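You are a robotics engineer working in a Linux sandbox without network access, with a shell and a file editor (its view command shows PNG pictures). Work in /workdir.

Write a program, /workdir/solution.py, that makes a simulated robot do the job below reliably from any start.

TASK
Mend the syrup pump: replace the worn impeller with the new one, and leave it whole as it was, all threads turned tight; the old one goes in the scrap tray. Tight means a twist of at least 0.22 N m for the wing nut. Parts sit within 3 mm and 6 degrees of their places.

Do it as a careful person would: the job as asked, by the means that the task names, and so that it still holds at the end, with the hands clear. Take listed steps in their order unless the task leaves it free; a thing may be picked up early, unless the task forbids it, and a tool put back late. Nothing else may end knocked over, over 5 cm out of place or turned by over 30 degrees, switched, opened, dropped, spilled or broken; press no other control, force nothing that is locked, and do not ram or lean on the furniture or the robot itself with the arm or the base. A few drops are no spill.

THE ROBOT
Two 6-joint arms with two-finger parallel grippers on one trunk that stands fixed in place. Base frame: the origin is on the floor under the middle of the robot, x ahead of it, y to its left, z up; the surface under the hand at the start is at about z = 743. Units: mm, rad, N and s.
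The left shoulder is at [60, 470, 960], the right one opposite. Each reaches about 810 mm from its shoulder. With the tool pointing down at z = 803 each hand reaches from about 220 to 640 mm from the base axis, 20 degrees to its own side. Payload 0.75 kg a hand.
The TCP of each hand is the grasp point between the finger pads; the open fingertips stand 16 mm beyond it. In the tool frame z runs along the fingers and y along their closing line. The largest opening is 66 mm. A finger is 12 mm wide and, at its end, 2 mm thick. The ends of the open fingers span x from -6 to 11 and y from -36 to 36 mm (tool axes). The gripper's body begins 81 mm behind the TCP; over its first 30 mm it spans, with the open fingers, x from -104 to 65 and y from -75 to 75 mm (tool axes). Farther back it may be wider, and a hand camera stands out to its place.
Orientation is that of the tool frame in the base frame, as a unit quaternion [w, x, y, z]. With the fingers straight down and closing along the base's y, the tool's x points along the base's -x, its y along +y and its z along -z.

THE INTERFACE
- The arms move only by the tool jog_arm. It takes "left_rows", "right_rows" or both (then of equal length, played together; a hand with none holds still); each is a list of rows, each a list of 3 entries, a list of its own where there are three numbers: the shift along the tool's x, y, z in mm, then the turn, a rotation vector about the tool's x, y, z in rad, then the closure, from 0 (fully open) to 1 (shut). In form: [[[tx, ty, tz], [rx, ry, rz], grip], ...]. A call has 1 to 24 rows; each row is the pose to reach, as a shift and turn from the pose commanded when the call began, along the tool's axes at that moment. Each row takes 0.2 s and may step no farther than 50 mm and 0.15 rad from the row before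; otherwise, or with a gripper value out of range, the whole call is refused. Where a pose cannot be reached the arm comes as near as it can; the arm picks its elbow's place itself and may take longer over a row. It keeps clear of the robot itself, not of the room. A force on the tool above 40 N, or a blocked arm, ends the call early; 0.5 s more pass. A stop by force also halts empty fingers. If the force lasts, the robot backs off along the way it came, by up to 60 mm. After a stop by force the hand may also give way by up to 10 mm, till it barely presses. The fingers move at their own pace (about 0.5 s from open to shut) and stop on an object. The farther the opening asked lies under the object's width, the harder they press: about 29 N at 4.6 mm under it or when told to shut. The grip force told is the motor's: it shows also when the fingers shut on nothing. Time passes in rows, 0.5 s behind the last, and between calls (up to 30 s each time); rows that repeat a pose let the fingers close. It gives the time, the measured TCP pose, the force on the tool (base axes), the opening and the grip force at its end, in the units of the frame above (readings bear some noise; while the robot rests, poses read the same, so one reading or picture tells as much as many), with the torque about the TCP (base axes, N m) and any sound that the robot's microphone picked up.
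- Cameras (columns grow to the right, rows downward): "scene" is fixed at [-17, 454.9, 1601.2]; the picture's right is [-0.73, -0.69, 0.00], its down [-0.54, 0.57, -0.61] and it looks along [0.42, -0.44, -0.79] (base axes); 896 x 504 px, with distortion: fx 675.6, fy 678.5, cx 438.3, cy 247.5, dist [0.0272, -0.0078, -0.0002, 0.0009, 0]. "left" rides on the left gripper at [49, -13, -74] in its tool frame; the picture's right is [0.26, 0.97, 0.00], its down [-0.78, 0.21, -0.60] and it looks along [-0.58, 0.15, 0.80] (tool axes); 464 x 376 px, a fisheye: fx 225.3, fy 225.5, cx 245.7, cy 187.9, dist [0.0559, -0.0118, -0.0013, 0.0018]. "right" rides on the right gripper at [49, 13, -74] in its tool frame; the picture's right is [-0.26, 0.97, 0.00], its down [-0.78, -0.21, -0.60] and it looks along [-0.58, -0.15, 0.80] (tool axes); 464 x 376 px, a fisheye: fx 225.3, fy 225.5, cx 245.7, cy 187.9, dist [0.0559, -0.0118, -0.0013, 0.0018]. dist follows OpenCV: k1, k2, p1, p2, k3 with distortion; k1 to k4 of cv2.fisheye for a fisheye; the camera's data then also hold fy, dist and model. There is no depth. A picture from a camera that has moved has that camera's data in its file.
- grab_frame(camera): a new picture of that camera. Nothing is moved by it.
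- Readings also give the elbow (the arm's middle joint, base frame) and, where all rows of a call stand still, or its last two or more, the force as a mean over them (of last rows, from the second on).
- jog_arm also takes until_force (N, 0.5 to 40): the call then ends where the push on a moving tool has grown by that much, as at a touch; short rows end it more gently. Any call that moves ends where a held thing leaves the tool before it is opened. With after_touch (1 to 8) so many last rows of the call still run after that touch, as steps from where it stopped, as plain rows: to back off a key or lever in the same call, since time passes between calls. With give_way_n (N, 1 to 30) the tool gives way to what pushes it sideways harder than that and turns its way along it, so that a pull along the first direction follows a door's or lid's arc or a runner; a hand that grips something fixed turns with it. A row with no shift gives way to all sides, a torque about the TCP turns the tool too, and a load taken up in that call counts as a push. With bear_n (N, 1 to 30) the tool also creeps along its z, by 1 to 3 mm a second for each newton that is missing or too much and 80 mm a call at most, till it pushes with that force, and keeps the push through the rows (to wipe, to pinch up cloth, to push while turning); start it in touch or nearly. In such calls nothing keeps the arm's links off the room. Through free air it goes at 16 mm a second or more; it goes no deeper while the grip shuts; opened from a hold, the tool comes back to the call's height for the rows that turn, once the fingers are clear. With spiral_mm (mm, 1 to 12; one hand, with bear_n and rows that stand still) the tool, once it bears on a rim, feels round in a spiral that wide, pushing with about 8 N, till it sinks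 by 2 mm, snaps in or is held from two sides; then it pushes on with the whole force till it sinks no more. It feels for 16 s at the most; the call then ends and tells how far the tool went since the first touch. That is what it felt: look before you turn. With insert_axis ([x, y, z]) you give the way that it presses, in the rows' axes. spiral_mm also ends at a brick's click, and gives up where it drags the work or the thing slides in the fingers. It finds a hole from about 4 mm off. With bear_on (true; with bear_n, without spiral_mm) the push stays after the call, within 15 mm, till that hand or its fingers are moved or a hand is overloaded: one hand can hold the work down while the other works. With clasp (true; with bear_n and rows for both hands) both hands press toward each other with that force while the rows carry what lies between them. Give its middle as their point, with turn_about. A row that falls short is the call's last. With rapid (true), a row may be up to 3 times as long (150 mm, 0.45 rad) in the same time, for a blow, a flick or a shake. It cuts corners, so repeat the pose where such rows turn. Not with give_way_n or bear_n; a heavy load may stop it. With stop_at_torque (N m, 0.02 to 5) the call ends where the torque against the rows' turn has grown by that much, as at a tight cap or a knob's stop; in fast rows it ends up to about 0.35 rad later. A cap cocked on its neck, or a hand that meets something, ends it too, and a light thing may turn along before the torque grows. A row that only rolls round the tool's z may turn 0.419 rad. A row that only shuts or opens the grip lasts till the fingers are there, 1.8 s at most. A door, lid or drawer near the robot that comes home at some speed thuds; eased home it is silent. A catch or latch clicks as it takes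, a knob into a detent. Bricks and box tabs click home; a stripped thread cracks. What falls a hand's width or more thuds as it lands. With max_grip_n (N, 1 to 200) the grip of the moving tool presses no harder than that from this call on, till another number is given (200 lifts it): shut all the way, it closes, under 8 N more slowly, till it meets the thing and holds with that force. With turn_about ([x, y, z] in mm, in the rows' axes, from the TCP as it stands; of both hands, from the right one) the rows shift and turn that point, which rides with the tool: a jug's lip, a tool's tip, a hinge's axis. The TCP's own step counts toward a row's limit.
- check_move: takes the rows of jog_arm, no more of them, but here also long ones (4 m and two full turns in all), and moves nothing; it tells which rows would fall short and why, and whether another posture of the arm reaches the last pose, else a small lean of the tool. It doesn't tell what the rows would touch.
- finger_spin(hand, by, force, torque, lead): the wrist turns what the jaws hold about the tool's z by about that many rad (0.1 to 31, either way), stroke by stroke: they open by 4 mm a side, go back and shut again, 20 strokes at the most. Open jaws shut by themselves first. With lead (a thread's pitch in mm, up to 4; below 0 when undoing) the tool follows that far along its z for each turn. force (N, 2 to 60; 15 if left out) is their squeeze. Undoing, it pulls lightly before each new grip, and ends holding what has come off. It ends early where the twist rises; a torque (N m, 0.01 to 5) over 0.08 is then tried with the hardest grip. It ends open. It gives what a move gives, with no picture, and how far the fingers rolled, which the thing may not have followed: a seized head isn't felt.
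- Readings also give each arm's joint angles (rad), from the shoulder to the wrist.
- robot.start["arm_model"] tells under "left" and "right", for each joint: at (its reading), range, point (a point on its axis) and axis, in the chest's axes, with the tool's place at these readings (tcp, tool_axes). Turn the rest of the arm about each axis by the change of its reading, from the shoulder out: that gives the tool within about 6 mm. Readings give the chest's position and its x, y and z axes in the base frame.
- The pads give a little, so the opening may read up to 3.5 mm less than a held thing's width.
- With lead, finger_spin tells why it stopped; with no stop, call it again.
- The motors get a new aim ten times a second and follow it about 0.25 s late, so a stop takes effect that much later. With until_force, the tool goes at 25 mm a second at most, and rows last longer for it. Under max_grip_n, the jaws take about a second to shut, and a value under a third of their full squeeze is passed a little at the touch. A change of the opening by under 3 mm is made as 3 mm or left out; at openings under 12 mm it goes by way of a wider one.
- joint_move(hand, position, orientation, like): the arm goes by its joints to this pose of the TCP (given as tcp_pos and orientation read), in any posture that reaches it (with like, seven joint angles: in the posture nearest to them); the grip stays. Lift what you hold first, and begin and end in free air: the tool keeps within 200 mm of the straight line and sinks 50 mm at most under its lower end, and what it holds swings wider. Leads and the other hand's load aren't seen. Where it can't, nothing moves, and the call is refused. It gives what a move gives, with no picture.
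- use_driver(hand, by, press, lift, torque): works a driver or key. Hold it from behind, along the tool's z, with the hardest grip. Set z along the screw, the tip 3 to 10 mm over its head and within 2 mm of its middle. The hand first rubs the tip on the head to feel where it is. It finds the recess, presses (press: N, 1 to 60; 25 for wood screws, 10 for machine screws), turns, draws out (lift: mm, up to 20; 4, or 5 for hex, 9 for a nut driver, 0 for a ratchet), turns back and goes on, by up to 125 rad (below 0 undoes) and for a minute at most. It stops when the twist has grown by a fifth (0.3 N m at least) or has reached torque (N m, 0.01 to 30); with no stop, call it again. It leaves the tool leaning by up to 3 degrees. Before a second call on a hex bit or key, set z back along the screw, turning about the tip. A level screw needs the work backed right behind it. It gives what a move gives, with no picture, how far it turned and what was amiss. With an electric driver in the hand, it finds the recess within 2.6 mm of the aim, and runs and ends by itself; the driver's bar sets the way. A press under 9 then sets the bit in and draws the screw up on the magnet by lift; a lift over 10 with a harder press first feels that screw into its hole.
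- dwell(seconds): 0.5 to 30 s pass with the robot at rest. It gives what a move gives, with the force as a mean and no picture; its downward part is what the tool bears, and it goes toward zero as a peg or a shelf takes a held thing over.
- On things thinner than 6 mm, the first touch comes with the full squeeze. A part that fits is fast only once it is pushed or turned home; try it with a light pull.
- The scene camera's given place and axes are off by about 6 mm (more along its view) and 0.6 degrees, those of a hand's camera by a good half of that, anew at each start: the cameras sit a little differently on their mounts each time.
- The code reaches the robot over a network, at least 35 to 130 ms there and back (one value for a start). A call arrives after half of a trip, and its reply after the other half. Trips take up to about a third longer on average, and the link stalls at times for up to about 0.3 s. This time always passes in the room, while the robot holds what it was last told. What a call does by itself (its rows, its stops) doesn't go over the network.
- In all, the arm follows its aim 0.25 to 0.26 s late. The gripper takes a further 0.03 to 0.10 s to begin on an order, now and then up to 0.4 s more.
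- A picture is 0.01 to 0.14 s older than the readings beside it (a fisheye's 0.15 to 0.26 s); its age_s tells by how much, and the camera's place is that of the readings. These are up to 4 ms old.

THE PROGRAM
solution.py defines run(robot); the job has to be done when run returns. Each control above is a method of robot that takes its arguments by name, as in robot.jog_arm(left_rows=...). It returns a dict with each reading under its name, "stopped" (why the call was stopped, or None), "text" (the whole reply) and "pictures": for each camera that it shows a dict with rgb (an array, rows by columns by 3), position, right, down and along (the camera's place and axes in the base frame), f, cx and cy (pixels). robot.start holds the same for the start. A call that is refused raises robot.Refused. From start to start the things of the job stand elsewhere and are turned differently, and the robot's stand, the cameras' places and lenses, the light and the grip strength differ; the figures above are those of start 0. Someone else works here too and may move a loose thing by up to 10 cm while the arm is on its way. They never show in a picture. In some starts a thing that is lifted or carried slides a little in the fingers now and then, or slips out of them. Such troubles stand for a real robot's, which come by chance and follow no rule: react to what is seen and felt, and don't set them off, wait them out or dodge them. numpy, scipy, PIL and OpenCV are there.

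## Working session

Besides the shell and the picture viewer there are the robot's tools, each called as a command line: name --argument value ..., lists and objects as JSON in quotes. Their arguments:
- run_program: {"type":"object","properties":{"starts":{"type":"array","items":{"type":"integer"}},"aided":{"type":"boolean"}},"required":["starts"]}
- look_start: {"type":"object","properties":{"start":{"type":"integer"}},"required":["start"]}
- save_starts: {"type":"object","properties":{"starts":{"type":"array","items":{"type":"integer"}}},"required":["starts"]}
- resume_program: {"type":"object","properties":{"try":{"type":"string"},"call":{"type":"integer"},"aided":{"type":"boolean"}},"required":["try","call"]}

Start 0 reads:
time_s: 0.0
left_tcp_pos: [393.4, 396.5, 1096.5]
left_orientation: [-0.005, 0.001, 1.0, 0.002]
left_ft_force: [0.1, 0.0, 0.5]
left_ft_torque: [0.0, 0.04, -0.01]
left_grip_width: 66.0
left_finger_force: 0.0
left_joint angles: [0.218, -0.047, 0.0, 1.504, -0.002, 1.696, 0.215]
left_elbow: [105.1, 460.1, 1262.0]
right_tcp_pos: [289.4, -25.3, 1084.4]
right_orientation: [-0.004, 0.0, 1.0, -0.007]
right_ft_force: [-1.6, -1.8, -0.7]
right_ft_torque: [0.04, 0.0, -0.05]
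right_grip_width: 66.0
right_finger_force: 0.1
right_joint angles: [1.094, 0.654, 0.0, 0.496, 0.002, 2.007, 1.093]
right_elbow: [165.1, -265.8, 1162.1]
chest position: [-0.0, -0.2, 960.2]
chest axes: [[1.0, -0.0005, 0.0], [0.0005, 1.0, 0.0], [0.0, 0.0, 1.0]]
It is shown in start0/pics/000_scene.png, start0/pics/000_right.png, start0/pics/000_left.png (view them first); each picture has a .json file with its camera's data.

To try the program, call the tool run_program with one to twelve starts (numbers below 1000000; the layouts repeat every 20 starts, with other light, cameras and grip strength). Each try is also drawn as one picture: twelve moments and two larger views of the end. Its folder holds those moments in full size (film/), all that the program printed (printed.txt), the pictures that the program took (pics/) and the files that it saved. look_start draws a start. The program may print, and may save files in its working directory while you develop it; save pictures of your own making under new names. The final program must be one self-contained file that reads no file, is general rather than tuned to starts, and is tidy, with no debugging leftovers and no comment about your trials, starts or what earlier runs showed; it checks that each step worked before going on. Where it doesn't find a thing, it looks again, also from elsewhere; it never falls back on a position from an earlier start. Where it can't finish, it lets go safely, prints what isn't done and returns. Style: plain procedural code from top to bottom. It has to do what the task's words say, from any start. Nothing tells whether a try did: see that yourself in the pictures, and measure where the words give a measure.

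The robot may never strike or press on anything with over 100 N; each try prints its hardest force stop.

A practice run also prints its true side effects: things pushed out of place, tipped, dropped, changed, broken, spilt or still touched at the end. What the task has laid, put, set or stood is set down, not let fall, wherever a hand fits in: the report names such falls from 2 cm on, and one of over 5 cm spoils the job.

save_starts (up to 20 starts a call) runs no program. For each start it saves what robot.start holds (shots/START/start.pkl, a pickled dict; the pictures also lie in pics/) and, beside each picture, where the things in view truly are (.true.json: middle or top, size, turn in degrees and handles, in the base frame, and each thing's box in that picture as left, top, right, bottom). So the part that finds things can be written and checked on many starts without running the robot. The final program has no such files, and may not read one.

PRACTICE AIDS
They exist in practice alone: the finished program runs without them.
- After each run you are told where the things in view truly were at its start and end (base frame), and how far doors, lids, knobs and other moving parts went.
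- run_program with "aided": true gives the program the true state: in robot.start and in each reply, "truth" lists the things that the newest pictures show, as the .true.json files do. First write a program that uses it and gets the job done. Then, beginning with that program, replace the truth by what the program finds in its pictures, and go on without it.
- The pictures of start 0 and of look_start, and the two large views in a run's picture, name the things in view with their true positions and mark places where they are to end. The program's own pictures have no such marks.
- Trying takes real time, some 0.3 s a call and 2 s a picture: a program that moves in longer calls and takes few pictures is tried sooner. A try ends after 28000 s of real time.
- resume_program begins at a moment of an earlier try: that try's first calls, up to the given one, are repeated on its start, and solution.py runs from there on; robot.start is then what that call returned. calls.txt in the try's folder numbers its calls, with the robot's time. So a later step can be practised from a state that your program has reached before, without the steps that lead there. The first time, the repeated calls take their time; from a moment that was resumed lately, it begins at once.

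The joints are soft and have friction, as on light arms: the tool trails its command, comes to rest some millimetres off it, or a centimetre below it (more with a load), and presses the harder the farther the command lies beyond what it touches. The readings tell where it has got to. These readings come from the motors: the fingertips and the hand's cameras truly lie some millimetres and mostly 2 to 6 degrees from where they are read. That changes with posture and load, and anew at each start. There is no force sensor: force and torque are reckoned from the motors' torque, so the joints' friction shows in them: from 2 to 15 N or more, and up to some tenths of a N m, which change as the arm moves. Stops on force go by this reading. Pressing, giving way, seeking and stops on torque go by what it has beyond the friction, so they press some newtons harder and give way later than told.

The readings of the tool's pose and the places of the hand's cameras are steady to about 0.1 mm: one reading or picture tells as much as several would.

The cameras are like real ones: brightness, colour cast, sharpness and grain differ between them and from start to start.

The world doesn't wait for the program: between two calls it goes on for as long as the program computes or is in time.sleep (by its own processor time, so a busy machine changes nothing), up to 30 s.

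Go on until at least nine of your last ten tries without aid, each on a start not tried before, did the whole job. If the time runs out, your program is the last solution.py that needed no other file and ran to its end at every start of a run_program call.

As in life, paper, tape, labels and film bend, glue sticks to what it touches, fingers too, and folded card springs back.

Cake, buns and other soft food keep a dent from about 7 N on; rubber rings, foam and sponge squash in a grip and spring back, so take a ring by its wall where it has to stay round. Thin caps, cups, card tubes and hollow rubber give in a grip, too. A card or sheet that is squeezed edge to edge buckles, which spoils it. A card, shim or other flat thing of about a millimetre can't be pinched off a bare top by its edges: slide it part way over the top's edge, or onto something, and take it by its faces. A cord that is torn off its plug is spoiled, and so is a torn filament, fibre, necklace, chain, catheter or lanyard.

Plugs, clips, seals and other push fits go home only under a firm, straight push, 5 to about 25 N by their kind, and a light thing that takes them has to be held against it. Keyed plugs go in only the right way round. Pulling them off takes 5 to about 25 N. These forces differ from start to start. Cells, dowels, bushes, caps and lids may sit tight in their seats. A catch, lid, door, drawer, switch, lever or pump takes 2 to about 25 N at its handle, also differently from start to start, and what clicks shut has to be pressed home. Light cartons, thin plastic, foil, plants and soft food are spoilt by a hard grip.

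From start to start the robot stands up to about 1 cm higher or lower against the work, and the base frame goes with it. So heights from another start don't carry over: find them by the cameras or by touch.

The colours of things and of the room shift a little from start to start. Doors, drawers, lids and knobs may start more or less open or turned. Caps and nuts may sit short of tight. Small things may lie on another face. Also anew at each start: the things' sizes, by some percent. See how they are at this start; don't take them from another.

```bash
cd /workdir; ls -laR . | head -50; cat start0/pics/*.json; nproc; python3 --version
```

```text
.:
total 16
drwxr-xr-x  4 agent agent 4096 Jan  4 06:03 .
drwxr-xr-x 22 root  root  4096 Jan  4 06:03 ..
drwxr-xr-x  2 agent agent 4096 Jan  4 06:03 pics
drwxr-xr-x  3 agent agent 4096 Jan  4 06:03 start0

./pics:
total 8
drwxr-xr-x 2 agent agent 4096 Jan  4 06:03 .
drwxr-xr-x 4 agent agent 4096 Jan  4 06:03 ..

./start0:
total 12
drwxr-xr-x 3 agent agent 4096 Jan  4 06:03 .
drwxr-xr-x 4 agent agent 4096 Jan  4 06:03 ..
drwxr-xr-x 2 agent agent 4096 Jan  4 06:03 pics

./start0/pics:
total 1080
drwxr-xr-x 2 agent agent   4096 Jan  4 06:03 .
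drwxr-xr-x 3 agent agent   4096 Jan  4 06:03 ..
-rw-r--r-- 1 agent agent    273 Jan  1  1970 000_left.json
-rw-r--r-- 1 agent agent 229780 Jan  1  1970 000_left.png
-rw-r--r-- 1 agent agent    272 Jan  1  1970 000_right.json
-rw-r--r-- 1 agent agent 261451 Jan  1  1970 000_right.png
-rw-r--r-- 1 agent agent    272 Jan  1  1970 000_scene.json
-rw-r--r-- 1 agent agent 588634 Jan  1  1970 000_scene.png
{"position": [345.6, 383.6, 1170.9], "right": [-0.2539, 0.9672, 0.0066], "down": [0.7823, 0.2013, 0.5895], "along": [0.5688, 0.1548, -0.8078], "f": 225.3, "cx": 245.7, "cy": 187.9, "fy": 225.5, "dist": [0.0559, -0.0118, -0.0013, 0.0018], "model": "fisheye", "age_s": 0.229}{"position": [240.8, -11.0, 1158.6], "right": [0.2559, 0.9666, -0.0156], "down": [0.78, -0.1969, 0.5939], "along": [0.571, -0.1641, -0.8044], "f": 225.3, "cx": 245.7, "cy": 187.9, "fy": 225.5, "dist": [0.0559, -0.0118, -0.0013, 0.0018], "model": "fisheye", "age_s": 0.209}{"position": [-17.0, 454.9, 1601.2], "right": [-0.7251, -0.6886, 0.0], "down": [-0.544, 0.5729, -0.6131], "along": [0.4221, -0.4446, -0.79], "f": 675.6, "cx": 438.3, "cy": 247.5, "fy": 678.5, "dist": [0.0272, -0.0078, -0.0002, 0.0009, 0], "model": "radial", "age_s": 0.09}2
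Python 3.13.15
```

View /workdir/start0/pics/000_scene.png

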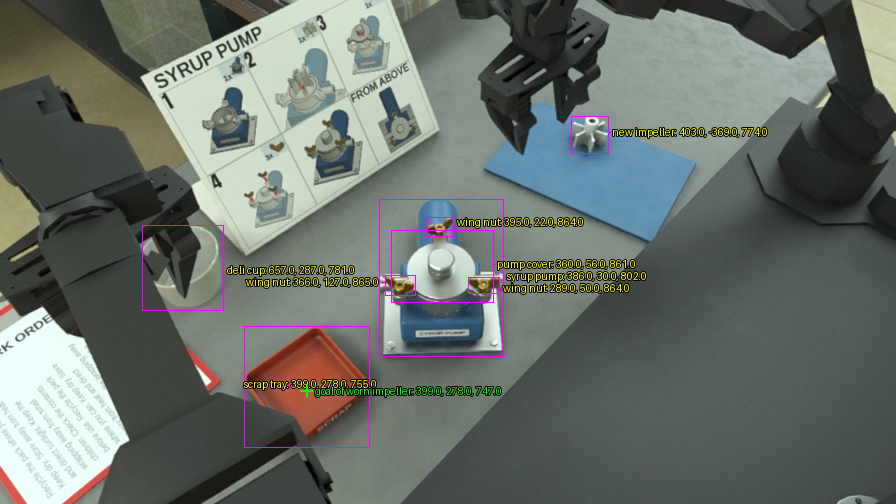

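View /workdir/start0/pics/000_right.png

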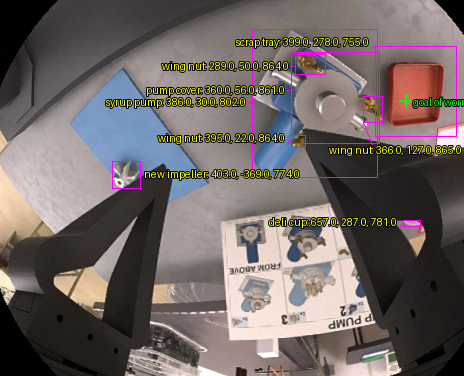

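View /workdir/start0/pics/000_left.png

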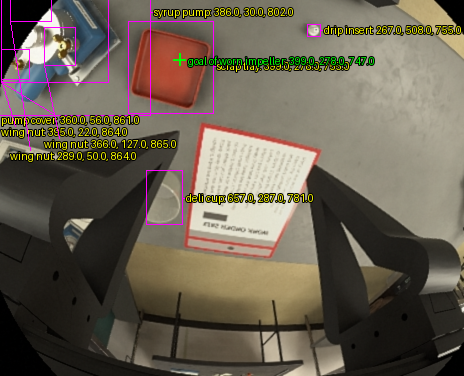

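save_starts --starts '[0,1,2,3,4,5,6,7,8,9,10,11,12,13,14,15,16,17,18,19]'

```text
shots/0: start.pkl, pics/000_scene.true.json, pics/000_right.true.json, pics/000_left.true.json
shots/1: start.pkl, pics/000_scene.true.json, pics/000_right.true.json, pics/000_left.true.json
shots/2: start.pkl, pics/000_scene.true.json, pics/000_right.true.json, pics/000_left.true.json
shots/3: start.pkl, pics/000_scene.true.json, pics/000_right.true.json, pics/000_left.true.json
shots/4: start.pkl, pics/000_scene.true.json, pics/000_right.true.json, pics/000_left.true.json
shots/5: start.pkl, pics/000_scene.true.json, pics/000_right.true.json, pics/000_left.true.json
shots/6: start.pkl, pics/000_scene.true.json, pics/000_right.true.json, pics/000_left.true.json
shots/7: start.pkl, pics/000_scene.true.json, pics/000_right.true.json, pics/000_left.true.json
shots/8: start.pkl, pics/000_scene.true.json, pics/000_right.true.json, pics/000_left.true.json
shots/9: start.pkl, pics/000_scene.true.json, pics/000_right.true.json, pics/000_left.true.json
shots/10: start.pkl, pics/000_scene.true.json, pics/000_right.true.json, pics/000_left.true.json
shots/11: start.pkl, pics/000_scene.true.json, pics/000_right.true.json, pics/000_left.true.json
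shots/12: start.pkl, pics/000_scene.true.json, pics/000_right.true.json, pics/000_left.true.json
shots/13: start.pkl, pics/000_scene.true.json, pics/000_right.true.json, pics/000_left.true.json
shots/14: start.pkl, pics/000_scene.true.json, pics/000_right.true.json, pics/000_left.true.json
shots/15: start.pkl, pics/000_scene.true.json, pics/000_right.true.json, pics/000_left.true.json
shots/16: start.pkl, pics/000_scene.true.json, pics/000_right.true.json, pics/000_left.true.json
shots/17: start.pkl, pics/000_scene.true.json, pics/000_right.true.json, pics/000_left.true.json
shots/18: start.pkl, pics/000_scene.true.json, pics/000_right.true.json, pics/000_left.true.json
shots/19: start.pkl, pics/000_scene.true.json, pics/000_right.true.json, pics/000_left.true.json
```

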